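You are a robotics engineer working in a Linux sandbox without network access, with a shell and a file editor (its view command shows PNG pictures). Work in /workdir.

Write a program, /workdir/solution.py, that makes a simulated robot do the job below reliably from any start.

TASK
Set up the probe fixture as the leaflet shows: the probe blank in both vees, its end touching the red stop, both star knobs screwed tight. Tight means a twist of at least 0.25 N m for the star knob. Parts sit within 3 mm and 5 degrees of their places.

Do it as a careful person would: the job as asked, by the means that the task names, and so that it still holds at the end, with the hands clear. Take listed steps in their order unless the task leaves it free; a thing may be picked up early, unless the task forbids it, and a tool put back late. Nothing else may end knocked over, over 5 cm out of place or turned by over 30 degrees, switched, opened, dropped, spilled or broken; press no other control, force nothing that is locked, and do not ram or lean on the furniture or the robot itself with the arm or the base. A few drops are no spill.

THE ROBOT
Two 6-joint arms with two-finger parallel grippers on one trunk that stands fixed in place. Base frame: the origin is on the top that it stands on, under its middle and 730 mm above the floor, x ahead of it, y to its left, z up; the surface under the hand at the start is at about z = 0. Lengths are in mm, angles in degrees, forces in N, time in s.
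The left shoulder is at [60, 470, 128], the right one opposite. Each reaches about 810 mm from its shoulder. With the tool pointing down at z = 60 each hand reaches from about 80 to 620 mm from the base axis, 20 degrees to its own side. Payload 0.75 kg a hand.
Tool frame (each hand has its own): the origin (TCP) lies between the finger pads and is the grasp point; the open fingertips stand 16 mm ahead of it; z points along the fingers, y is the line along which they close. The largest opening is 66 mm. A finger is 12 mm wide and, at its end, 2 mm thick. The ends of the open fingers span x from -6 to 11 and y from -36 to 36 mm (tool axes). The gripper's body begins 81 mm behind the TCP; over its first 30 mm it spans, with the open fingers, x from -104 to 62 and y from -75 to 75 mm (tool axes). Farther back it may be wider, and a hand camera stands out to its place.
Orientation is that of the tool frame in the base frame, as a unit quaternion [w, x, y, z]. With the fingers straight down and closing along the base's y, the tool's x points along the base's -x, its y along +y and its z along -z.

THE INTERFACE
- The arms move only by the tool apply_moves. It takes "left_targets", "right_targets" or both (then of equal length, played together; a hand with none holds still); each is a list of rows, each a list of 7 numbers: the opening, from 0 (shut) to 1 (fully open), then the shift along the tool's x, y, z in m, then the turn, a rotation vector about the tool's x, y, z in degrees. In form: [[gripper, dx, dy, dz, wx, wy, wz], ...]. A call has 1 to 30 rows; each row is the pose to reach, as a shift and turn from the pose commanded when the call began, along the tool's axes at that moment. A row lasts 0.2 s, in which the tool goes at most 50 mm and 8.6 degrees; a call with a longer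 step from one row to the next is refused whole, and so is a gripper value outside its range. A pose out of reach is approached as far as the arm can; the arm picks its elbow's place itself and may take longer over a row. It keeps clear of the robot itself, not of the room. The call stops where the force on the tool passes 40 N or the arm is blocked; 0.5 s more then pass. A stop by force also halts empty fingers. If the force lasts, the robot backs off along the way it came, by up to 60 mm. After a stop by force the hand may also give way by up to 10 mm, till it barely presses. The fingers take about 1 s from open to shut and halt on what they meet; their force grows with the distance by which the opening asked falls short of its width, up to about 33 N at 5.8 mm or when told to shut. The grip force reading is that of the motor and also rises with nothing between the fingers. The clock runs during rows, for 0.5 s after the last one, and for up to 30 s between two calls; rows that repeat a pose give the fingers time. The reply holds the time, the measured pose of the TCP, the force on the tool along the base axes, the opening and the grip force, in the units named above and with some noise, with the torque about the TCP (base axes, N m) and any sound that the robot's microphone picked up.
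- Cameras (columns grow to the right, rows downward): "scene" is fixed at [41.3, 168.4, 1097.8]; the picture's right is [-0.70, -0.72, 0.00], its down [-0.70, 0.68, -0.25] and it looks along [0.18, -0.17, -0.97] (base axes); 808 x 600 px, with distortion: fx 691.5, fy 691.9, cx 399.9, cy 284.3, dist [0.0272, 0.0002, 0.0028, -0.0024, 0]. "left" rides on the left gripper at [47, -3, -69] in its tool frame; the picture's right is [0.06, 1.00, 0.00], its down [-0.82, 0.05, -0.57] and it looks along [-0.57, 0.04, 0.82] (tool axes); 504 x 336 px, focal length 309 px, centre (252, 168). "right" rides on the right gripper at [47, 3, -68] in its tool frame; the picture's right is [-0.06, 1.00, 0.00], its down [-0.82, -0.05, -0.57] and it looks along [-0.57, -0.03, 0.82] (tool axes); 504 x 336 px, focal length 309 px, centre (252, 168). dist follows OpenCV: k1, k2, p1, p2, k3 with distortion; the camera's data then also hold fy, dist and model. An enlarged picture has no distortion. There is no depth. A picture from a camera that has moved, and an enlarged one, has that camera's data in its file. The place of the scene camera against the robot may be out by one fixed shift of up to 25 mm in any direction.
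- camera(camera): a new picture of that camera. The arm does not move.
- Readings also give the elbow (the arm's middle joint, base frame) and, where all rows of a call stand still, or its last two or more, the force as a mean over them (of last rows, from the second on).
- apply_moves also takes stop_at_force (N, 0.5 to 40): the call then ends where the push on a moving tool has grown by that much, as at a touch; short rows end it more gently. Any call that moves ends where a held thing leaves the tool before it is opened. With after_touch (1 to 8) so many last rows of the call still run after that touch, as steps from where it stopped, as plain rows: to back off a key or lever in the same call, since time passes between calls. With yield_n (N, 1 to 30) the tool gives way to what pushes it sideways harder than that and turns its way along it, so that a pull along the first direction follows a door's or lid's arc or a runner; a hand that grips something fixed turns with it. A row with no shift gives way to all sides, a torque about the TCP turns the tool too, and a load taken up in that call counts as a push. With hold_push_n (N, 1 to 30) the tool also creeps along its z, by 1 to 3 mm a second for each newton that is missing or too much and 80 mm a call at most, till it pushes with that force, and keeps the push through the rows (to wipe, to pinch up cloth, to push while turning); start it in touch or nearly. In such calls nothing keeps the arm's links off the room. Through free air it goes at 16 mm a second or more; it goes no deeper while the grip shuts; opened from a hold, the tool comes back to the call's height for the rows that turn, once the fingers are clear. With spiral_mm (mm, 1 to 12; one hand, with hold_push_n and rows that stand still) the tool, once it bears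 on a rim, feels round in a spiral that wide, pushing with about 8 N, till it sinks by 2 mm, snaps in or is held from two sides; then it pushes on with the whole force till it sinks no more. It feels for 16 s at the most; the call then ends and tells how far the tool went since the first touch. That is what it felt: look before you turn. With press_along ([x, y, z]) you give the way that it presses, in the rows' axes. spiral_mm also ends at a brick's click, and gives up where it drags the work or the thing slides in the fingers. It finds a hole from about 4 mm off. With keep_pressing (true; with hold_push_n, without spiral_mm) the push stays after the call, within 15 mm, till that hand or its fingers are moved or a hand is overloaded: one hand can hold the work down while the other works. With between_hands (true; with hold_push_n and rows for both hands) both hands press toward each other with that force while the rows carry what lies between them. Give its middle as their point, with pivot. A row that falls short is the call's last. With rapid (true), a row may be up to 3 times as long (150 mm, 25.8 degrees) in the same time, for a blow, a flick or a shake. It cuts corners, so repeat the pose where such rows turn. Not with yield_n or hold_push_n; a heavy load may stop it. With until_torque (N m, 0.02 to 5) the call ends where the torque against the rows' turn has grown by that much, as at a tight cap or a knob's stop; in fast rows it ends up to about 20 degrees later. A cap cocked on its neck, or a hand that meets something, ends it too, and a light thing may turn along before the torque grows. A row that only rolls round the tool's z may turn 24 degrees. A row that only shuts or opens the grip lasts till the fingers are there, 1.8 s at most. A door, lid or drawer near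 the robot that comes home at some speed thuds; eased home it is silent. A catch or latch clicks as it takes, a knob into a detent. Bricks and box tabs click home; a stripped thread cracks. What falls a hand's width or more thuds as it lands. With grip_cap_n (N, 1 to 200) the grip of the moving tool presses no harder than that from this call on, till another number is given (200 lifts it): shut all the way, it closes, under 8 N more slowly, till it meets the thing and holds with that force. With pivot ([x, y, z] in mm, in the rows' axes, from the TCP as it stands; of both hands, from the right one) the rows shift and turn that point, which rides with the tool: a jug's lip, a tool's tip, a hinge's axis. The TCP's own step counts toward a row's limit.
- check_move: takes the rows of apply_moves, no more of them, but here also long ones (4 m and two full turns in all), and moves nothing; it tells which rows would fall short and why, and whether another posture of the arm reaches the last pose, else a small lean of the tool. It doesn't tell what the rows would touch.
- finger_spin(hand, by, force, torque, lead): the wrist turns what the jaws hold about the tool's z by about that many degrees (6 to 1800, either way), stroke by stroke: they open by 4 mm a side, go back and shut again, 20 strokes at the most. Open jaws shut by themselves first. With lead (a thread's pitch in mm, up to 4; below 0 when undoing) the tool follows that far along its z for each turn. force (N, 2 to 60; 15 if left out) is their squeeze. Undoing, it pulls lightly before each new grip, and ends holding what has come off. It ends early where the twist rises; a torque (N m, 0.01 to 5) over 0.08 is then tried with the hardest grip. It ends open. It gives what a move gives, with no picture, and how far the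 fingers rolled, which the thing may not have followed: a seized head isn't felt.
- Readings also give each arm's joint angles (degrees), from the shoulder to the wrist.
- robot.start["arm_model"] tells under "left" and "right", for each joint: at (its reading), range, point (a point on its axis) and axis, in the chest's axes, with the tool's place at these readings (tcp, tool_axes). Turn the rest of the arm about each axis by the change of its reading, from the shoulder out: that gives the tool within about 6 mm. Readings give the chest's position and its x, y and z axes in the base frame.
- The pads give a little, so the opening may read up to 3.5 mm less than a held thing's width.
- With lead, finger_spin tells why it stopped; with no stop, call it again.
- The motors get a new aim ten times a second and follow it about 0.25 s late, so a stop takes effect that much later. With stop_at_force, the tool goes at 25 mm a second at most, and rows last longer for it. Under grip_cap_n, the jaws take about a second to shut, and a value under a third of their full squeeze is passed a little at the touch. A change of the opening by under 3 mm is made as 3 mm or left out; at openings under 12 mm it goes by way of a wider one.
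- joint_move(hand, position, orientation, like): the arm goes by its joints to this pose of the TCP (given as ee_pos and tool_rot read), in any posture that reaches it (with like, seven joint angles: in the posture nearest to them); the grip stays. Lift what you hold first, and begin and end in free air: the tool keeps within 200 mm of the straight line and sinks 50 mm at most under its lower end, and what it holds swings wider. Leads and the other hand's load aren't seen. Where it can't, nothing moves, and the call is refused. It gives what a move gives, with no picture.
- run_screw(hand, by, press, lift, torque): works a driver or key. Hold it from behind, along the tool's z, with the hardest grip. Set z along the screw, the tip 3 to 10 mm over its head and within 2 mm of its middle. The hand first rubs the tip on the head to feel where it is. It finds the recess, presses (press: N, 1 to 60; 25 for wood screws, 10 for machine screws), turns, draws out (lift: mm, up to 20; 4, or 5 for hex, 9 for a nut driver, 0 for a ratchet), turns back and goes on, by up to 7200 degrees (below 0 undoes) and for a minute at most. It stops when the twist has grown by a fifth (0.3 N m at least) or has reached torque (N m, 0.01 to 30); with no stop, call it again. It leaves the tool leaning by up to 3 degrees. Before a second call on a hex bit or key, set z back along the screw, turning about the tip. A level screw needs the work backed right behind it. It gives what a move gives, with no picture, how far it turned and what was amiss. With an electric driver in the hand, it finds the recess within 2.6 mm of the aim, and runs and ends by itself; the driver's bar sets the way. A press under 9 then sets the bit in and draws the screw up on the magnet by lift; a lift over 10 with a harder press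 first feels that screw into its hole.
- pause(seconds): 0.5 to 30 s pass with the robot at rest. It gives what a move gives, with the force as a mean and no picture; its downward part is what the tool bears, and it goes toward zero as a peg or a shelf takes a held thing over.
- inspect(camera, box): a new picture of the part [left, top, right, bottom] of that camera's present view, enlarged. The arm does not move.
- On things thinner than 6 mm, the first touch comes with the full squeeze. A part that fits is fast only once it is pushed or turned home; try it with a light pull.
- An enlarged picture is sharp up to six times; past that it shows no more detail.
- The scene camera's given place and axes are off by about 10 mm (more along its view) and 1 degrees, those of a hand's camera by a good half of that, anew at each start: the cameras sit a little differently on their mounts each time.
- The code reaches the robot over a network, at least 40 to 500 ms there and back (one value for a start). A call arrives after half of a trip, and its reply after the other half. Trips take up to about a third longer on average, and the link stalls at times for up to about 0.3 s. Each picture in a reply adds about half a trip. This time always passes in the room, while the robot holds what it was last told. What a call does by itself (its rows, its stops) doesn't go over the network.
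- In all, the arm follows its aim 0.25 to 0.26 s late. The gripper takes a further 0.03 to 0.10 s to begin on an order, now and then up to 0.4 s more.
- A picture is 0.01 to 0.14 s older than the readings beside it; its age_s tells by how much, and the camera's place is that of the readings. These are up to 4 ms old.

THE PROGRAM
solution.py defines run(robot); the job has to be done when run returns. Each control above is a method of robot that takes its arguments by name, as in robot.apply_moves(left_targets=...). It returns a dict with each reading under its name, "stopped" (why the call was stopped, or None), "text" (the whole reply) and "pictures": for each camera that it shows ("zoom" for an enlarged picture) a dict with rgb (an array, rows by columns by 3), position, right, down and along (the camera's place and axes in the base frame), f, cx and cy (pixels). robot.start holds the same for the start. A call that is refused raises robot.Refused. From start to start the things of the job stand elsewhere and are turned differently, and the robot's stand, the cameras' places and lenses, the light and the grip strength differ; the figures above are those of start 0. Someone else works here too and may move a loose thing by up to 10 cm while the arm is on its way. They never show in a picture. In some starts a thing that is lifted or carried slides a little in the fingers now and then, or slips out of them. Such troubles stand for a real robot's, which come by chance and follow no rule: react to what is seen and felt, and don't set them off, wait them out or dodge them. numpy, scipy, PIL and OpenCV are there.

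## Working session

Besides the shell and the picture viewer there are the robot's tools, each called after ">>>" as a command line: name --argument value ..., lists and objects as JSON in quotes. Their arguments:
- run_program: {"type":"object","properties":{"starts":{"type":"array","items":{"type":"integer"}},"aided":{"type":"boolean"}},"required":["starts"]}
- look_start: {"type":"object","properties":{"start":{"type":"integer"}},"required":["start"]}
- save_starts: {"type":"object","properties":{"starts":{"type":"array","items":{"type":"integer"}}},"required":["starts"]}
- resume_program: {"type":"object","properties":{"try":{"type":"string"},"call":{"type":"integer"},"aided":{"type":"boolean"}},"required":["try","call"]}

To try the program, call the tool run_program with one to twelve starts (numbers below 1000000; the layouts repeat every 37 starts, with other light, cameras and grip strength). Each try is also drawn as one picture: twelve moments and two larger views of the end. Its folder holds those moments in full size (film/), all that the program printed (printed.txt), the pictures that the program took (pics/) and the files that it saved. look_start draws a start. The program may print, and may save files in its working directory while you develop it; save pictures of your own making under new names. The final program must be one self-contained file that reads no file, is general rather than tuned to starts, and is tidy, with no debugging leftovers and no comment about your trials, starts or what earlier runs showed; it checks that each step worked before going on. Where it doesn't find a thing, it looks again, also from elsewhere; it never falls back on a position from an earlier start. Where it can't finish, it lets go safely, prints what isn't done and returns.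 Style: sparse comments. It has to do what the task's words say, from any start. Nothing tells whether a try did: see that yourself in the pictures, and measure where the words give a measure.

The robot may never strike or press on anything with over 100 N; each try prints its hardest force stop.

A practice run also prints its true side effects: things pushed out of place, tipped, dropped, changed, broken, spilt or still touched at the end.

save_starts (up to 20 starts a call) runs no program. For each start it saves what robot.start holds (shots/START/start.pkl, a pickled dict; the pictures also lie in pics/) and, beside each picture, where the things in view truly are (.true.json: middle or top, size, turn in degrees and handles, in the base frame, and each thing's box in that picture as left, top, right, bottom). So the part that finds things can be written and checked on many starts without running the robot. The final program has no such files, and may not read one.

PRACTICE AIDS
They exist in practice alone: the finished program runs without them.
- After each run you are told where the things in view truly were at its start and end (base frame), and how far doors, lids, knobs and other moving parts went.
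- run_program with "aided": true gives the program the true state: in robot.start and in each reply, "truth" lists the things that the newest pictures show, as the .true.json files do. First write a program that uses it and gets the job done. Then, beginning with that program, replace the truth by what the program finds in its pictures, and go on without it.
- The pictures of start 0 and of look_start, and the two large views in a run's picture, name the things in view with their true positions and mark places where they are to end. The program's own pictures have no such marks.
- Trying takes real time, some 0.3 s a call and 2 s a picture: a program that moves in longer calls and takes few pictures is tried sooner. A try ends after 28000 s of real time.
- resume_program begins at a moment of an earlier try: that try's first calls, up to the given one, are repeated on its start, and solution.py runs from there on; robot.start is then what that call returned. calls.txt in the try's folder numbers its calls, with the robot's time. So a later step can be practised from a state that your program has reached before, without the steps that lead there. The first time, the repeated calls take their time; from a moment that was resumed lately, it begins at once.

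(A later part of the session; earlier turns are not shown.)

```bash
cd /workdir && wc -l src/*.py && cat src/j_job.py
```

```text
   132 src/a_base.py
   220 src/b_sight.py
   284 src/c_calib.py
   160 src/d_shapes.py
    41 src/dev.py
   131 src/e_parts.py
   293 src/f_terrain.py
   170 src/g_arm.py
   192 src/h_motion.py
   270 src/i_scene.py
   405 src/j_job.py
    23 src/state.py
  2321 total


STOP_SHORT = 7.0
KNOB_PITCH, KNOB_TORQUE, KNOB_OPENING = 1.25, 0.4, 52.0
PINCH = FINGERTIP - 4 * UP


class Load:
    """A part in the fingers: its pose in tool axes, and the likeness by which the grasp was planned."""

    def __init__(self, part, T, likeness, width):
        self.part, self.kind, self.T, self.likeness, self.width = part, part.kind, T, likeness, width

    @property
    def holds(self):
        return inv(self.T @ self.likeness)[None], np.array([self.width]), np.zeros(1)


class Job(Scene):
    def gauge(self, arm):
        """Measures the part in the fingers, where it may have slid or turned."""
        load, shape, pose, terrain = arm.held, arm.held.kind.shape, arm.pose, self.terrain()

        def cover(eye, X):
            return terrain.hides(apply(pose, eye), apply(pose, X))

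        if arm.width < load.width - 5:
            raise Mishap(f"the {load.kind.name} left the fingers")
        view = arm.look(apply(pose @ load.T, shape.centre), min(2.2 * shape.radius + 10, 100))
        view.set_pose(arm.rig.mount)
        search, slides = Search(load.kind, [view]), np.array([(x, 0, z) for x in range(-6, 7) for z in range(-8, 9, 2)])
        poses = [fit_pose(shape, load.T, [view], (2, 1.2, 0.8, 0.5), information(0.7, 1.5, 0.7, 1.2, 0.4, 1.2), cover)]
        for angle in range(-28, 29, 4):
            trials = shifted([nudged(load.T, np.r_[0, angle, 0, 0, 0, 0], PINCH)] * len(slides), slides)
            merit = search.merit(*search.as_guesses(trials), 1.2) - 0.01 * np.linalg.norm(slides, axis=1)
            poses.append(fit_pose(shape, trials[merit.argmax()], [view], (1.5, 1, 0.6), information(0.7, 3, 0.7, 2, 0.4, 2), cover))
        shares, moves = np.array([support(shape, T, [view], cover)[0] for T in poses]), poses @ inv(load.T)
        doubts = [0.008 * np.linalg.norm(rotvec(D[:3, :3])) + 0.03 * np.linalg.norm(apply(D, PINCH) - PINCH) for D in moves]
        best = (shares - doubts - 0.04 * (np.arange(len(poses)) > 0)).argmax()
        log('  gauge', best, shares[[0, best, shares.argmax()]], apply(poses[best], load.kind.point) - apply(load.T, load.kind.point), rotvec(poses[best][:3, :3] @ load.T[:3, :3].T), 'w %.1f' % arm.width)  #D
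        note_fit(load.kind, poses[best], [view], terrain, load.T)  #D
        if shares[best] > 0.25:
            load.T = poses[best]
        elif arm.width < max(load.width - 4, 0.8):
            raise Mishap(f"the {load.kind.name} is not in the fingers")

    def come_near(self, arm, part, tool, offset):
        """Travels to an offset from a tool pose; a pose that proves out of reach is shunned for that part."""
        try:
            self.travel(arm, shifted(tool, offset))
            arm.check_reach(tool)
        except OutOfReach:
            part.shunned.append((arm, tool))
            raise

    def reach_for(self, arm, part, tool, width):
        """Brings the open fingers round a part."""
        kind, terrain, grasp, way = part.kind, self.terrain(part), inv(part.T) @ tool, way_out(arm, tool)
        arm.grip = min(opening_for(terrain, tool, width) / FULL_WIDTH, 1)
        self.come_near(arm, part, tool, 40 * way)
        views, part.views = part.views, []
        for height in (40, 14):
            views = views + [arm.look(part.centre, min(2 * kind.shape.radius + 20, 110))]
            T = fitted(kind, part.T, views, terrain)
            share = support(kind.shape, T, views[-1:], terrain.hides)[0]
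            log('  near', height, apply(T, kind.shape.centre) - part.centre, 'share %.2f' % share)  #D
            note_fit(kind, T, views, terrain, part.T)  #D
            if share < part.faintest and height == 40:
                part.faintest = 0.6 * share
                raise Mishap(f"the {kind.name} is no longer where it was")
            part.T, tool = T, T @ grasp
            if height == 40:
                arm.place(shifted(tool, 24 * way), pace=12)
                arm.place(shifted(tool, 14 * way))
        arm.place(shifted(tool, 5 * way), free=False)
        short = arm.place(tool, free=False)[2]
        log('  at grasp', apply(arm.pose, FINGERTIP) - apply(tool, FINGERTIP), 'opening %.0f' % (arm.grip * 66))  #D
        if abs(short) > 1.3:
            extra = np.clip(short, 0, 3)
            short = arm.place(shifted(tool, -extra * UP), free=False)[2] - extra
            log('  at grasp', apply(arm.pose, FINGERTIP) - apply(tool, FINGERTIP))  #D
        if short > 2.5:
            part.shunned.append((arm, tool))
            raise Mishap(f"the fingers met something beside the {kind.name}")

    def grip(self, arm, part, grasp, tool):
        kind, width = part.kind, part.kind.widths[grasp]
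        likeness = inv(part.T) @ tool @ inv(kind.grasps[grasp])
        self.reach_for(arm, part, tool, width)
        arm.open_to(0)
        T = inv(arm.pose) @ part.T
        pinch, across = apply(T @ likeness, kind.pinches[grasp]), (T @ likeness @ kind.grasps[grasp])[:3, 1]
        log('  shut w %.1f' % arm.width, 'off %.1f' % pinch[1], np.degrees(np.cross(across, [0, 1, 0])))  #D
        if not width - 5 < arm.width < width + 3:
            part.shunned.append((arm, tool))
            raise Mishap(f"the fingers did not close on the {kind.name} as they should")
        arm.hold(Load(part, nudged(T, np.r_[np.degrees(np.cross(across, [0, 1, 0])), 0, -pinch[1], 0], pinch), likeness, width))

    def fetch(self, part, goal):
        """Picks a part up for its way to a goal; returns the arm and where to take the part next."""
        for _ in range(6):
            arm, grasp, tool, target = plan_transfer(self.arms, self.terrain(part), self.mat, part, goal)
            try:
                self.grip(arm, part, grasp, tool)
            except OutOfReach:
                part.shunned.append((arm, tool))
                if part.views:
                    continue
                raise
            part.favour = 1
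            arm.slide(shifted(arm.pose, 50 * (UP if self.bare.under(part.centre, 6) else way_out(arm, arm.pose))), 12)
            self.gauge(arm)
            return arm, target
        raise Mishap(f"the {part.kind.name} is out of reach")

    def release(self, arm):
        """Opens just wide enough and draws the fingers up."""
        load = arm.held
        load.part.T = arm.pose @ load.T
        arm.hold(None)
        arm.open_to(opening_for(self.terrain(load.part), arm.pose, load.width))
        arm.slide(shifted(arm.pose, 45 * way_out(arm, arm.pose)), 12)

    def hover(self, arm, goal, rise):
        """Carries the load to above a goal; returns the likeness of the goal that suits the arm."""
        load = arm.held
        for _ in range(3):
            station = Station([arm], self.terrain(), load.part, goal, load.holds)
            if np.isfinite(station.costs[0, 0]):
                with contextlib.suppress(OutOfReach):
                    self.come_near(arm, load.part, station.tools[0, 0], rise * UP)
                    return inv(goal) @ station.tools[0, 0] @ load.T
        raise Mishap(f"the {load.kind.name} cannot be put down as it is held")

    def set_down(self, arm, goal):
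        """Puts the load on the mat; one that may roll is let go without being pressed down."""
        goal, kind = goal @ self.hover(arm, goal, 25), arm.held.kind
        self.gauge(arm)
        tool, point = shifted(goal, (1 if kind.rolls(goal) else -0.4) * UP) @ inv(arm.held.T), apply(arm.held.T, kind.shape.centre)
        for height in (12, 4):
            arm.place(shifted(tool, height * UP), point)
        short = arm.place(tool, point, 3, False)[2]
        log('  set down', short, arm.reply[arm.side + '_ft_force'])  #D
        if short > 1.5:
            arm.place(shifted(tool, -min(short - 0.7, 2.5) * UP), point, 3, False)
            log('  set down', apply(arm.pose, point) - apply(tool, point), arm.reply[arm.side + '_ft_force'])  #D
        self.release(arm)

    def line_up(self, arm, seat):
        """Hovers over a seat with the load and the plate freshly measured; returns the load's pose when home."""
        load = arm.held
        likeness, before = self.hover(arm, self.plate.T @ seat, load.kind.entry + 20), load.T
        self.gauge(arm)
        if not self.check_plate(arm, arm.look()) or np.linalg.norm(rotvec(load.T[:3, :3] @ before[:3, :3].T)) > 4:
            likeness = self.hover(arm, self.plate.T @ seat, load.kind.entry + 20)
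            self.gauge(arm)
        return self.plate.T @ seat @ likeness

    def engage(self, arm, goal):
        """Lowers the load a little way onto its mate; tells whether it went in."""
        load, kind = arm.held, arm.held.kind
        tool, point = goal @ inv(load.T), apply(load.T, kind.point)
        for _ in range(3):
            arm.place(shifted(tool, (kind.entry + 10) * UP), point)
            error = arm.place(shifted(tool, (kind.entry + 3) * UP), point)
            log('  over', error)  #D
            if np.hypot(*error[:2]) < 1:
                break
        for extra in (0, 2):
            error = arm.place(shifted(tool, (max(kind.entry - 4, 0) - extra) * UP), point, 3, False)
            log('  in', error - extra * UP, arm.reply[arm.side + '_ft_force'])  #D
            if error[2] - extra < 2:
                return np.hypot(*error[:2]) < 2.5
        return False

    def lower(self, arm, goal):
        """Lowers the engaged load home, with a slight twist where it sticks; tells whether it is in far enough to let go."""
        load, kind = arm.held, arm.held.kind
        point = apply(load.T, kind.point)
        for turn in (0, 2.5, -2.5, 5, -5):
            tool = nudged(goal, np.r_[turn * UP, 0, 0, 0], apply(goal, kind.point)) @ inv(load.T)
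            for height in (10, 5, -1):
                if apply(arm.pose, point)[2] - apply(tool, point)[2] > height + 2.5 or height < 0:
                    error = arm.place(shifted(tool, height * UP), point, 5, False)
                    log('  down', turn, height, error, arm.reply[arm.side + '_ft_force'])  #D
                    if np.hypot(*error[:2]) > 3.5:
                        return False
                    if error[2] > 2.8:
                        break
            if error[2] <= 2.8:
                break
            arm.place(shifted(arm.pose, 3 * UP), point, 3, False)
        self.gauge(arm)
        return (apply(arm.pose @ load.T, kind.point) - apply(goal, kind.point))[2] < max(kind.entry - 6, 3.5)

    def insert(self, arm, seat):
        """Carries the load to its seat and leaves it there; after some misses it is tried a little to the sides."""
        for offset in [np.zeros(3)] * 3 + [1.3 * heading(a) for a in (0, 120, 240)]:
            goal = shifted(self.line_up(arm, seat), offset)
            if self.engage(arm, goal) and self.lower(arm, goal):
                if arm.held.kind is BLANK:
                    self.push_to_stop(arm)
                return self.release(arm)
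            log('  missed')  #D
            arm.slide(shifted(arm.pose, (goal - arm.pose @ arm.held.T)[2, 3] * UP + (arm.held.kind.entry + 12) * UP), 8, False)
        raise Mishap(f"the {arm.held.kind.name} would not go in")

    def push_to_stop(self, arm):
        """Slides the held blank along the vees; tells whether the hand was held back."""
        start, way = arm.pose, self.plate.T[:3, 0]
        for length in range(4, 23, 3):
            behind = -arm.place(shifted(start, length * way + 0.3 * UP), pace=2, free=False) @ way
            log('  pushed', length, '%.1f' % behind, arm.reply[arm.side + '_ft_force'])  #D
            if behind > 3.5:
                return True
        return False

    def measure_seated(self, arm, part, seat):
        """Looks at a part on its mate; returns how far it is from sitting right, or infinity if it is not there."""
        kind, terrain, span = part.kind, self.terrain(part), min(2 * part.kind.shape.radius + 25, 110)
        goal = self.plate.T @ seat
        goal = goal @ min(kind.likenesses, key=lambda L: np.linalg.norm(goal @ L - part.T))
        views, part.views = [arm.look(apply(goal, kind.shape.centre), span)], []
        for _ in range(2):
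            views += self.circle(arm, apply(goal, kind.shape.centre), 140, 1, span, views)
            spins = spun(42)[:6] if kind is KNOB else [frame()]
            trials = [shifted(goal @ L, height * UP) for height in np.arange(0, kind.entry + 10 * (kind is KNOB) + 1, 2.0) for L in spins]
            trials.sort(key=lambda T: -support(kind.shape, T, views, terrain.hides)[0])
            trials = [fit_pose(kind.shape, T, views, (1.5, 1, 0.6), information(1, 1, 3, 1, 1, 1.5), terrain.hides) for T in trials[:5] + [goal]]
            shares = [support(kind.shape, T, views, terrain.hides)[0] for T in trials]
            T = trials[int(np.argmax(shares))]
            off, tilt = apply(T, kind.point) - apply(goal, kind.point), np.linalg.norm(rotvec(T[:3, :3] @ goal[:3, :3].T)[:2])
            log('  seated', kind.name, off, 'tilt %.1f' % tilt, np.array(shares))  #D
            note_fit(kind, T, views, terrain, goal)  #D
            if max(shares) > 0.35:
                part.T, part.views = T, views
                return max(off[2], np.hypot(*off[:2]) - 1.5 - 4 * (kind is BLANK), tilt - 2.5)
        return np.inf

    def install(self, kind, seat):
        """Brings a loose part to a seat, or a step nearer to it; returns the part once it sits there."""
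        part = self.locate(kind)
        aim = shifted(seat, [-STOP_SHORT * (kind is BLANK), 0, 0])
        goal = self.plate.T @ aim
        arm, target = self.fetch(part, goal)
        if target is not goal:
            return self.set_down(arm, target)
        self.insert(arm, aim)
        if self.measure_seated(arm, part, seat) < (4 if kind is KNOB else 1.8):
            part.seat, part.views, part.shunned = seat, [], []
            return part

    def seated(self, kind):
        return [part for part in self.parts if part.kind is kind and part.seat is not None]

    def gap_to_stop(self, blank):
        """Measures the blank's end where it shows against the red of the stop."""
        (stop,), line = self.seated(STOP), self.plate.T @ blank.seat
        point = apply(line, [0, 0, BLANK_LENGTH])
        views = self.circle(self.nearest_arm(point), point, 130, 2, 36, facing=line[:3, 2])
        stop.T = fit_pose(STOP.shape, stop.T, views, (1, 0.6, 0.4), information(0.5, 0.5, 1, 1, 1, 0.5), self.terrain(stop).hides)
        line = fit_pose(BLANK.shape, line, views, (1, 0.6, 0.4), information(0.1, 0.1, 0.1, 0.7, 0.7, 0.3), self.terrain(blank).hides)
        gaps = []
        for view in views:
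            axis = apply(line, np.arange(BLANK_LENGTH - 12, BLANK_LENGTH + 3, 0.1)[:, None] * UP)
            across = unit(np.cross(view.eye - point, line[:3, 2]))
            strip = axis + 2 * np.cross(line[:3, 2], across) + np.linspace(-0.7, 0.7, 5)[:, None, None] * across
            red = is_red(view.tones(view.project(strip))).mean(0)
            end = axis[np.argmin(np.cumsum(red - 0.5))]
            gaps.append(np.linalg.norm((end - apply(stop.T, [0, 0, 33]))[:2]) - STOP_RADIUS - BLANK_CHAMFER)
        log('gap', np.array(gaps), [round(float(unit(point - view.eye) @ line[:3, 2]), 2) for view in views])  #D
        note_fit(BLANK, line, views, self.bare, stop.T)  #D
        return np.mean(gaps)

    def butt(self, blank):
        """Tells whether the blank's end touches the stop, after a push if it is not seen to."""
        if abs(self.gap_to_stop(blank)) < 0.8:
            return True
        station = Station(self.arms, self.terrain(blank), blank, blank.T, BLANK.holds())
        a, grasp = np.unravel_index(station.costs.argmin(), station.costs.shape)
        if not np.isfinite(station.costs[a, grasp]):
            return False
        arm = self.arms[a]
        blank.views = self.circle(arm, blank.centre, 140, 1, 70)
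        self.grip(arm, blank, grasp, station.tools[a, grasp])
        try:
            return self.push_to_stop(arm)
        finally:
            self.release(arm)

    def spinning_pose(self, knob):
        """The arm that suits best, its pose round the knob at the start of a stroke, and that stroke's length."""
        terrain, rolls, choices = self.terrain(knob), np.arange(-150, 151, 15), []
        middle = apply(self.plate.T @ knob.seat, (KNOB_SEAT - THREAD_START + 11) * UP)
        for arm in self.arms:
            for lean in (0, 2, 4, 6):
                R = tool_axes(azimuth(middle - arm.chain.shoulder), lean)
                tools = np.array([frame(R @ rot(roll * UP), middle - FINGERTIP[2] * R[:, 2]) for roll in rolls])
                costs = posture_cost(arm, tools) + crowding_cost(terrain, tools, np.full(len(rolls), KNOB_OPENING))
                costs += lean + 2 * sum(other is arm for other, _ in knob.shunned)
                for free, in ndimage.find_objects(ndimage.label(np.isfinite(costs))[0]):
                    if np.ptp(rolls[free]) >= 60:
                        choices.append((costs[free].mean() + 900 / np.ptp(rolls[free]), arm, tools[free][0], np.ptp(rolls[free])))
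        if not choices:
            raise Unfinished("a star knob is out of reach for turning")
        return min(choices, key=lambda choice: choice[0])[1:]

    def screw(self, arm, tool, stroke):
        """Turns the knob stroke by stroke, slowly once it resists; tells whether it stood against the full twist."""
        left, firm = 1.3 * 360 * (THREAD_START - KNOB_SEAT) / KNOB_PITCH, False
        while left > 0:
            error = arm.place(tool, FINGERTIP[2] * UP, free=False)
            start = arm.q[5]
            arm.open_to(0)
            log('  stroke', error, 'w %.1f' % arm.width, arm.reply[arm.side + '_ft_torque'], arm.reply[arm.side + '_ft_force'])  #D
            if error[2] > 6 or not 34 < arm.width < 43:
                raise Mishap("the fingers did not close round the star knob")
            stop = arm.roll(60, 2.5, until_torque=KNOB_TORQUE) if firm else arm.roll(stroke, 12, until_torque=KNOB_TORQUE / 2)
            turned = arm.q[5] - start
            log('    turned %.0f' % turned, firm, stop, arm.reply[arm.side + '_ft_torque'], arm.reply[arm.side + '_ft_force'], apply(arm.pose, FINGERTIP[2] * UP) - apply(tool, FINGERTIP[2] * UP))  #D
            arm.open_to(KNOB_OPENING)
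            if stop:
                arm.rebase()
            if arm.roll(start - arm.q[5]):
                arm.rebase()
                raise Mishap("the hand met something beside the star knob")
            resisted = "torque" in (stop or "")
            if resisted and firm:
                return True
            left, firm = left - max(turned, 60), resisted
        return False

    def tighten(self, knob):
        arm, tool, stroke = self.spinning_pose(knob)
        log('tighten', arm.side, stroke, arm.rig.rough_joints(tool))  #D
        arm.grip, above = KNOB_OPENING / FULL_WIDTH, raised(arm, tool, apply(tool, FINGERTIP)[2] + 42)
        self.come_near(arm, knob, tool, (above - tool)[:3, 3])
        if not self.check_plate(arm, arm.look()):
            return False
        arm.slide(shifted(tool, 6 * UP), 8, False)
        tight = self.screw(arm, tool, stroke)
        arm.slide(above, 12)
        return self.measure_seated(arm, knob, shifted(knob.seat, (KNOB_SEAT - THREAD_START) * UP)) < 1.5 and tight

    def recover(self, arm):
        """Sets down what the arm still holds and lifts it clear."""
        for _ in range(3):
            with contextlib.suppress(Mishap):
                load = arm.held
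                if load and arm.width > max(load.width - 5, 0.8):
                    arm.slide(shifted(arm.pose, 35 * UP), 10, False)
                    self.gauge(arm)
                    stations = relay_stations([arm], self.terrain(), self.mat, load.part, load.holds)
                    stations.append(Station([arm], self.terrain(), load.part, load.part.T, load.holds, 12))
                    self.set_down(arm, min(stations, key=lambda station: station.costs[0, 0] + station.toll).T)
                break
        if arm.held:
            part, T = arm.held.part, arm.pose @ arm.held.T
            part.T = shifted(T, (self.bare.floor[self.bare.cells(T[:3, 3])] - part.kind.lowest(T)) * UP)
            arm.hold(None)
        with contextlib.suppress(Mishap):
            if arm.grip == 0:
                arm.open_to(arm.width + 12)
            if apply(arm.pose, FINGERTIP)[2] < 100:
                arm.slide(shifted(arm.pose, 40 * way_out(arm, arm.pose)), 12, False)

    def persist(self, tries, step, *details):
        """Repeats a step until it has worked; after a mishap the hand is freed and things are looked at anew."""
        trouble = "the step did not work"
        for _ in range(tries):
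            try:
                if result := step(*details):
                    return result
            except (Mishap, self.arms[0].robot.Refused) as mishap:
                log('MISHAP', mishap)  #D
                trouble = str(mishap)
                for part in self.parts:
                    part.views = []
                if self.busy:
                    self.recover(self.busy)
        raise Unfinished(trouble)


def run(robot):
    robot = Rec(robot)  #D
    job = Job(robot)
    left = [f"{kind.name} {k + 1} of {len(kind.seats)}" for kind in STEPS for k in range(len(kind.seats))]
    try:
        job.survey()
        for kind in STEPS:
            if kind in (STRAP, KNOB):
                job.persist(4, job.butt, *job.seated(BLANK))
            for seat in kind.seats:
                part = job.persist(16, job.install, kind, seat)
                if kind is KNOB:
                    job.persist(6, job.tighten, part)
                left.pop(0)
        print("The probe fixture is set up.")
    except (Unfinished, Mishap, robot.Refused) as reason:
        print(f"Stopped: {reason}. Not done: {', '.join(left)}.")
    for arm in job.arms:
        with contextlib.suppress(Mishap, robot.Refused):
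            job.recover(arm)
            job.park(arm)
    finish()  #D
```

```bash
cd /workdir && cat src/h_motion.py && sed -n 280,296p runs/021_start58/log.txt | cut -c1-220; echo; sed -n 276,290p runs/021_start54/log.txt | cut -c1-220
```

```text
FINGER_SECTIONS = [(-1.6, 8.4, 0, 1.6, 16), (-3, 9.2, 0.4, 3.4, 12), (-5.2, 10.4, 1, 6, 6), (-8, 12, 1.8, 9.6, -2), (-11.7, 14, 2.8, 14, -12),
                   (-14, 15.2, 3.4, 17, -18), (-16, 16.4, 4, 19.5, -24), (-19, 18, 4.5, 23, -32), (-22, 20, 5, 27, -40), (-32, 32, 6, 42, -60)]
FINGER_HULL = np.concatenate([densify(np.array([(x0, y0, z), (x1, y0, z), (x1, y1, z), (x0, y1, z), (x0, y0, z)]), 4 if z > 0 else 6.5 if z > -50 else 14)[1:]
                              for x0, x1, y0, y1, z in FINGER_SECTIONS])
BODY_HULL = np.array([(x, y, -81) for x in np.linspace(-104, 62, 9) for y in np.linspace(-75, 75, 8)]
                     + [(x, y, -125) for x in (-104, -20, 66) for y in (-75, 0, 75)]
                     + [(x, y, z) for x, z in ((34, -72), (60, -60)) for y in (-22, 0, 22)]
                     + [(x, y, -220) for x in (-55, 55) for y in (-55, 55)])
SELF_PROBES = np.array([(3, 35, 8, 0), (3, -35, 8, 0), (-1, 38, -37, 17), (-1, -38, -37, 17), (0, 0, -120, 70)], float)
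SIGHT_LINE = unit([-0.36, 0, 0.93])
LEEWAY = 14, 11, 8, 6


def elbow_room(arm, poses):
    """Roughly how far the gripper is from where the robot stops to spare its own base and mast."""
    X = SELF_PROBES[:, :3] @ np.swapaxes(poses[..., :3, :3], -1, -2) + poses[..., None, :3, 3]
    x, y, z = np.moveaxis(X - arm.chain.shoulder * [1, 1, 0], -1, 0)
    foot = np.maximum(np.hypot(np.maximum(x - 48, 0), np.maximum(np.abs(y) - 36 - 14 * ramp(x, 20, -10), 0)) - 71, z - 100)
    column = np.hypot(np.hypot(x, y), np.maximum(z - 150, 0)) - 88
    return np.minimum((np.minimum(foot, column) - SELF_PROBES[:, 3]).min(-1), np.linalg.norm(X[..., 2:, :2], axis=-1).min(-1) - 125)


def posture_cost(arm, poses):
    """How awkward each pose is for the arm; infinite where it cannot be taken."""
    q = arm.rig.rough_joints(poses)
    margin, overhang, room = arm.chain.margin(q), arm.chain.overhang(q), elbow_room(arm, poses)
    tilt = np.degrees(np.arccos(np.clip(-poses[..., 2, 2], -1, 1)))
    cost = (tilt / 35) ** 2 + 2 * ramp(margin, 14, 3) ** 2 + ramp(overhang, -15, 0) + (q[..., 5] / 400) ** 2 + 15 * ramp(room, 20, -22) ** 2
    return np.where((margin > 3) & (overhang < 0) & (tilt < 58) & (room > -22), cost, np.inf)


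def crowding_cost(terrain, poses, openings):
    """How near the gripper comes to other things; infinite where it would touch them."""
    R, p = poses[:, :3, :3].transpose(0, 2, 1), poses[:, None, :3, 3]
    half = FINGER_HULL + np.minimum(openings, FULL_WIDTH)[:, None, None] * [0, 0.5, 0]
    F, B = np.concatenate([half, half * [1, -1, 1]], 1) @ R + p, BODY_HULL @ R + p
    tight, near, loose = ((F[..., 2] - terrain.under(F, margin)).min(1) for margin in (0, 2, 6))
    body = (B[..., 2] - terrain.under(B, 12)).min(1)
    cost = 0.6 * ramp(tight, 2.5, 0.5) + 2.5 * (near < 0.1) + 0.8 * (loose < 0.1) + 1.5 * ramp(body, 12, 1)
    return np.where((tight > 0.1) & (body > 1) & (np.abs(B[..., 1]).max(1) < 600), cost, np.inf)


def retreat(poses):
    """The way up that keeps the open fingers beside the part."""
    y = poses[..., :3, 1]
    way = UP - y * y[..., 2:]
    return way / (np.linalg.norm(way, axis=-1, keepdims=True) + 1e-9)


def way_out(arm, T):
    """The way to leave a pose: up, or back along the fingers where the robot's own body is near."""
    return max((retreat(T), -T[:3, 2]), key=lambda way: min(elbow_room(arm, shifted(T, 40 * way)), 15))


def approach_cost(terrain, poses, openings):
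    return np.maximum(crowding_cost(terrain, poses, openings), crowding_cost(terrain, shifted(poses, 12 * retreat(poses)), openings))


def opening_for(terrain, tool, width):
    """As wide as the room beside the part allows."""
    openings = width + np.array(LEEWAY, float)
    cost = approach_cost(terrain, np.array([tool] * len(LEEWAY)), openings) + 0.3 * np.arange(len(LEEWAY))
    return openings[cost.argmin() if np.isfinite(cost).any() else -1]


def tool_costs(arm, terrain, poses, widths, rise, tried=48):
    """Cost of gripper poses (rows: grasps, columns: likenesses) that are come to from so far above."""
    cost = np.full(poses.shape[:2], np.inf)
    upright = (poses[..., 2, 2] < -0.53) & (np.abs(poses[..., 2, 1]) < 0.62)
    at = poses[upright]
    cost[upright] = posture_cost(arm, at) + 0.3 * posture_cost(arm, shifted(at, UP * rise)) + 12 * at[:, 2, 1] ** 2
    np.put_along_axis(cost, cost.argsort(1)[:, tried:], np.inf, 1)
    i, j = np.nonzero(np.isfinite(cost))
    for k in range(0, len(i), 200):
        some = i[k:k + 200], j[k:k + 200]
        cost[some] += approach_cost(terrain, poses[some], widths[some[0]] + LEEWAY[-1])
    return cost


class Station:
    """A pose of a part, with each arm's best cost and tool pose there for every grasp."""

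    def __init__(self, arms, terrain, part, T, holds, toll=0.0):
        self.T, self.toll = T, toll
        grasps, widths, flaws = holds
        poses = (part.kind.levelled(T) @ part.kind.likenesses)[None] @ grasps[:, None]
        costs = np.array([tool_costs(arm, terrain, poses, widths, 45, 2 if toll else 48) for arm in arms])
        for arm, tool in part.shunned:
            alike = (np.einsum("...ij,ij", poses[..., :3, :3], tool[:3, :3]) > 2.9) & (np.linalg.norm(poses[..., :3, 3] - tool[:3, 3], axis=-1) < 15)
            costs += 8 * alike * np.array([other is arm for other in arms])[:, None, None]
        self.costs = costs.min(2) + flaws / 2
        self.tools = poses[np.arange(len(poses)), costs.argmin(2)]


def relay_stations(arms, terrain, mat, part, holds):
    """Ways to set a part down on the bare mat."""
    kind, stations = part.kind, []
    room = cv2.distanceTransform(np.uint8((terrain.height == 0) & (cv2.blur(mat, (3, 3)) > 0.3)), cv2.DIST_L2, 5) * terrain.CELL
    X = terrain.grid()[::5, ::5].reshape(-1, 3)
    X = X[(X[:, 0] > 110) & (X[:, 0] < 520) & (np.abs(X[:, 1]) < 400) & (room[terrain.cells(X)] > min(kind.shape.radius, 30) + 8)]
    tolls = 3 + 2 * ramp(room[terrain.cells(X)], kind.shape.radius + 40, kind.shape.radius)
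    hemmed = ramp(np.minimum(np.linalg.norm(X, axis=1), np.linalg.norm(np.abs(X) - np.abs(arms[0].chain.shoulder), axis=1) - 40), 260, 170)
    for k in spaced(X, -tolls - np.abs(X[:, 1]) / 400 - np.abs(X[:, 0] - 280) / 800, 60, 10):
        for R, risk in zip(kind.rests, kind.risks):
            for yaw in range(0, 1 if kind.round and abs(R[2, 2]) > 0.99 else 180 if kind in (PIN, BLANK) else 360, 45):
                T = frame(rot([0, 0, yaw]) @ R)
                T = shifted(T, X[k] - apply(T, kind.shape.centre) * [1, 1, 0] - kind.lowest(T) * UP)
                if room[terrain.cells(apply(T, kind.shape.corners))].min() > 8:
                    stations.append(Station(arms, terrain, part, T, holds, tolls[k] + risk + 5 * kind.rolls(T) * hemmed[k]))
    return stations


def plan_transfer(arms, terrain, mat, part, seat, spare=False):
    """The first move of the cheapest way to the seat, by way of the mat if need be: arm, grasp, tool pose and goal."""
    holds = part.kind.holds(spare)
    stations = [Station(arms, terrain, part, T, holds) for T in (part.T, seat)]
    if (stations[0].costs + stations[1].costs).min() > 8 and np.isfinite(stations[0].costs).any():
        stations += relay_stations(arms, terrain, mat, part, holds)
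    costs = np.array([station.costs.ravel() for station in stations])
    links = np.array([(row + costs).min(1) for row in costs]) + [station.toll for station in stations]
    left = np.where(np.arange(len(stations)) == 1, 0, np.inf)
    for _ in range(3):
        left[2:] = (links + left).min(1)[2:]
    total = links[0] + left
    if total.min() > 22 and not spare:
        return plan_transfer(arms, terrain, mat, part, seat, True)
    if not np.isfinite(total.min()):
        raise Mishap(f"no way was found to bring the {part.kind.name} to its place")
    goal = stations[total.argmin()]
    a, grasp = np.unravel_index((stations[0].costs + goal.costs).argmin(), goal.costs.shape)
    log('plan', part.kind.name, arms[a].side, 'cost %.1f' % total.min(), 'tilts %.0f %.0f' % tuple(angle_between(s.tools[a, grasp][:3, 2], -UP) for s in (stations[0], goal)), 'relay' * (goal is not stations[1]), goal.T[:3, 3])  #D
    return arms[a], grasp, stations[0].tools[a, grasp], goal.T


def raised(arm, T, level):
    """The pose with the fingertips lifted to a level, drawn in or out if that is too far from the shoulder or too near."""
    lift, inward = max(0, level - apply(T, FINGERTIP)[2]), unit((arm.chain.shoulder - T[:3, 3]) * [1, 1, 0])
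    poses = np.array([shifted(T, lift * UP - out * inward) for out in np.arange(0, lift + 1, 5)])
    T = poses[np.minimum(elbow_room(arm, poses), 20).argmax()]
    while arm.rig.rough_joints(T)[2] - arm.chain.crook < 14:
        T = shifted(T, 4 * inward)
    return T


def route(arm, terrain, T):
    """Joint vectors that lead the gripper, and what it holds, over everything to T."""
    half = FINGER_HULL[::5] + [0, max(arm.width, arm.grip * FULL_WIDTH) / 2, 0]
    hull = np.vstack([half, half * [1, -1, 1], BODY_HULL] + ([] if arm.held is None else [apply(arm.held.T, arm.held.kind.shape.skin[::17])]))
    start, best = arm.pose, (-np.inf,)
    for level, detour in ((0, 0), (70, 0), (100, 0), (125, 0), (150, 0), (190, 0), (125, 1), (190, 1)):
        a, b = raised(arm, start, level), raised(arm, T, level)
        stops = [arm.rig.joints_for(a), arm.rig.joints_for(b)]
        if detour:
            stops.insert(1, np.r_[(stops[0][0] + stops[1][0]) / 2, -8, 98, 0, 90, (stops[0][5] + stops[1][5]) / 2])
        line = np.concatenate([np.linspace(p, q, 16) for p, q in zip(stops, stops[1:])])
        poses = np.array([arm.rig.true_pose(q) for q in line])
        X, room = hull @ poses[:, :3, :3].transpose(0, 2, 1) + poses[:, None, :3, 3], elbow_room(arm, poses)
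        slack = min((X[..., 2] - terrain.under(X, 14)).min() - 16, 3 - arm.chain.overhang(line).max(),
                    room.min() - min(room[0], room[-1], 25) + 2, 0)
        if slack > best[0]:
            best = slack, a, b, stops
        if slack == 0:
            break
    _, a, b, stops = best
    up = arm.straight(a) if np.linalg.norm(a - start) > 3 else []
    down = arm.straight(T, b) if np.linalg.norm(b - T) > 0.1 else []
    return up + stops[1:] + down


def viewpoints(arm, terrain, point, distance, count, taken=(), facing=None):
    """Tool poses that show a point from well separated sides, all roughly facing one way if that is given."""
    axes = np.array([tool_axes(yaw, lean) for yaw in range(0, 360, 15) for lean in (-30, -15, -5, 10, 25, 40)] * 3)
    poses, extra = np.tile(np.eye(4), (len(axes), 1, 1)), np.repeat([0, 55, 120], len(axes) // 3)
    poses[:, :3, :3], rays = axes, axes @ SIGHT_LINE
    poses[:, :3, 3] = point - rays * (distance + extra)[:, None] - axes @ arm.rig.mount[:3, 3]
    cost = 0.4 * posture_cost(arm, poses) + crowding_cost(terrain, shifted(poses, -22 * UP), np.full(len(poses), FULL_WIDTH)) + extra / 35
    P = point - rays * np.arange(25, 90, 4)[:, None, None]
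    cost += 3 * (P[..., 2] < terrain.under(P, 6)).any(0) + ((rays[:, 2] + 0.86) / 0.14) ** 2 * 0.3 + np.where(elbow_room(arm, poses) > 22, 0, np.inf)
    if facing is not None:
        cost += 12 * ramp(rays @ facing, 0.35, 0.1)
    q, last, chosen, used = arm.rig.rough_joints(poses), arm.q, [], [unit(point - view.eye) for view in taken]
    for _ in range(count):
        apart = np.degrees(np.arccos(np.clip(rays @ np.reshape(used, (-1, 3)).T, -1, 1)))
        total = cost + np.abs(q - last).max(1) / 200 + np.where(apart < 8, np.inf, 5 * ramp(apart, 42, 0)).sum(1)
        k = total.argmin()
        if np.isfinite(total[k]):
            chosen.append(poses[k])
            used.append(rays[k])
            last = q[k]
    return chosen
615|971   gauge 0 [0.57 0.57 0.63] [-0.61  0.02  0.64] [-0.02  0.28  0.  ] w 20.4
620|980   seated washer [ 0.35  0.36 -0.21] tilt 0.9 [0.77 0.74 0.51 0.38 0.23 0.77]
624|988 gap [0.6 0.4] [0.43, 0.49]
628|996 examine star knob [ 382.54 -418.38   21.52] moved [0.33 0.62 0.21] tilt 0 score 0.84 T104
628|996 plan star knob right cost 0.5 tilts 10 10  [382.81  26.65  68.  ]
631|1002   near 40 [ 0.03  0.05 -0.01] share 0.87
634|1006   near 14 [0.01 0.04 0.02] share 0.81
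636|1009   at grasp [ 0.75  0.26 -0.01] opening 54
637|1010   shut w 38.8 off -0.1 [-0.03  0.   -0.16]
639|1012   gauge 0 [0.87 0.87 0.87] [-0.3  -0.08 -0.2 ] [ 0.13 -1.24 -0.03] w 38.8
639|1012 MISHAP the star knob cannot be put down as it is held
641|1015   gauge 0 [0.87 0.87 0.87] [-0.27 -0.07  0.17] [ 0.06 -0.49 -0.1 ] w 38.8
644|1019   gauge 0 [0.86 0.86 0.87] [-0.06  0.    0.05] [ 0.02 -0.14  0.  ] w 38.8
647|1024   set down 0.838207316864855 [0.8, 0.6, 4.8]
654|1035 examine star knob [ 140.6  -128.84   12.54] moved [ 1.28 -0.15 -0.4 ] tilt 0 score 0.87 T248
654|1035 plan star knob left cost 0.2 tilts 10 10  [382.81  26.65  68.  ]
659|1048   near 40 [ 0.17 -0.03  0.15] share 0.56

615|1008   seated strap clamp [-0.05 -0.06  0.65] tilt 0.2 [0.84 0.84 0.31 0.8  0.19 0.84]
621|1022 examine washer [ 283.48 -317.55   18.7 ] moved [0.44 0.2  0.06] tilt 0 score 0.76 T1
621|1022 plan washer right cost 1.3 tilts 10 10  [228.57 108.44  56.3 ]
624|1026   near 40 [-0.    0.04 -0.06] share 0.68
627|1030   near 14 [ 0.04  0.04 -0.01] share 0.75
629|1033   at grasp [ 0.22  0.07 -0.99] opening 36
630|1034   shut w 20.4 off 0.0 [ 0.02 -0.    0.02]
632|1036   gauge 0 [0.71 0.71 0.76] [-0.06  0.12  0.55] [ 0.15 -0.71 -0.02] w 20.4
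632|1036 MISHAP the washer cannot be put down as it is held
634|1039   gauge 0 [0.74 0.74 0.76] [-0.22 -0.01  0.39] [ 0.16 -0.54 -0.03] w 20.4
637|1043   gauge 0 [0.72 0.72 0.79] [-0.09 -0.18  0.29] [ 0.17 -0.11 -0.03] w 20.4
640|1048   set down -0.06826036718940998 [-0.5, 0.3, 3.2]
647|1058 examine washer [340.68 -10.82   2.17] moved [-0.14 -0.97  0.64] tilt 0 score 0.71 T1
647|1058 plan washer left cost 0.7 tilts 0 0  [228.57 108.44  56.3 ]
652|1070   near 40 [ 0.1  -0.02  0.02] share 0.69
```

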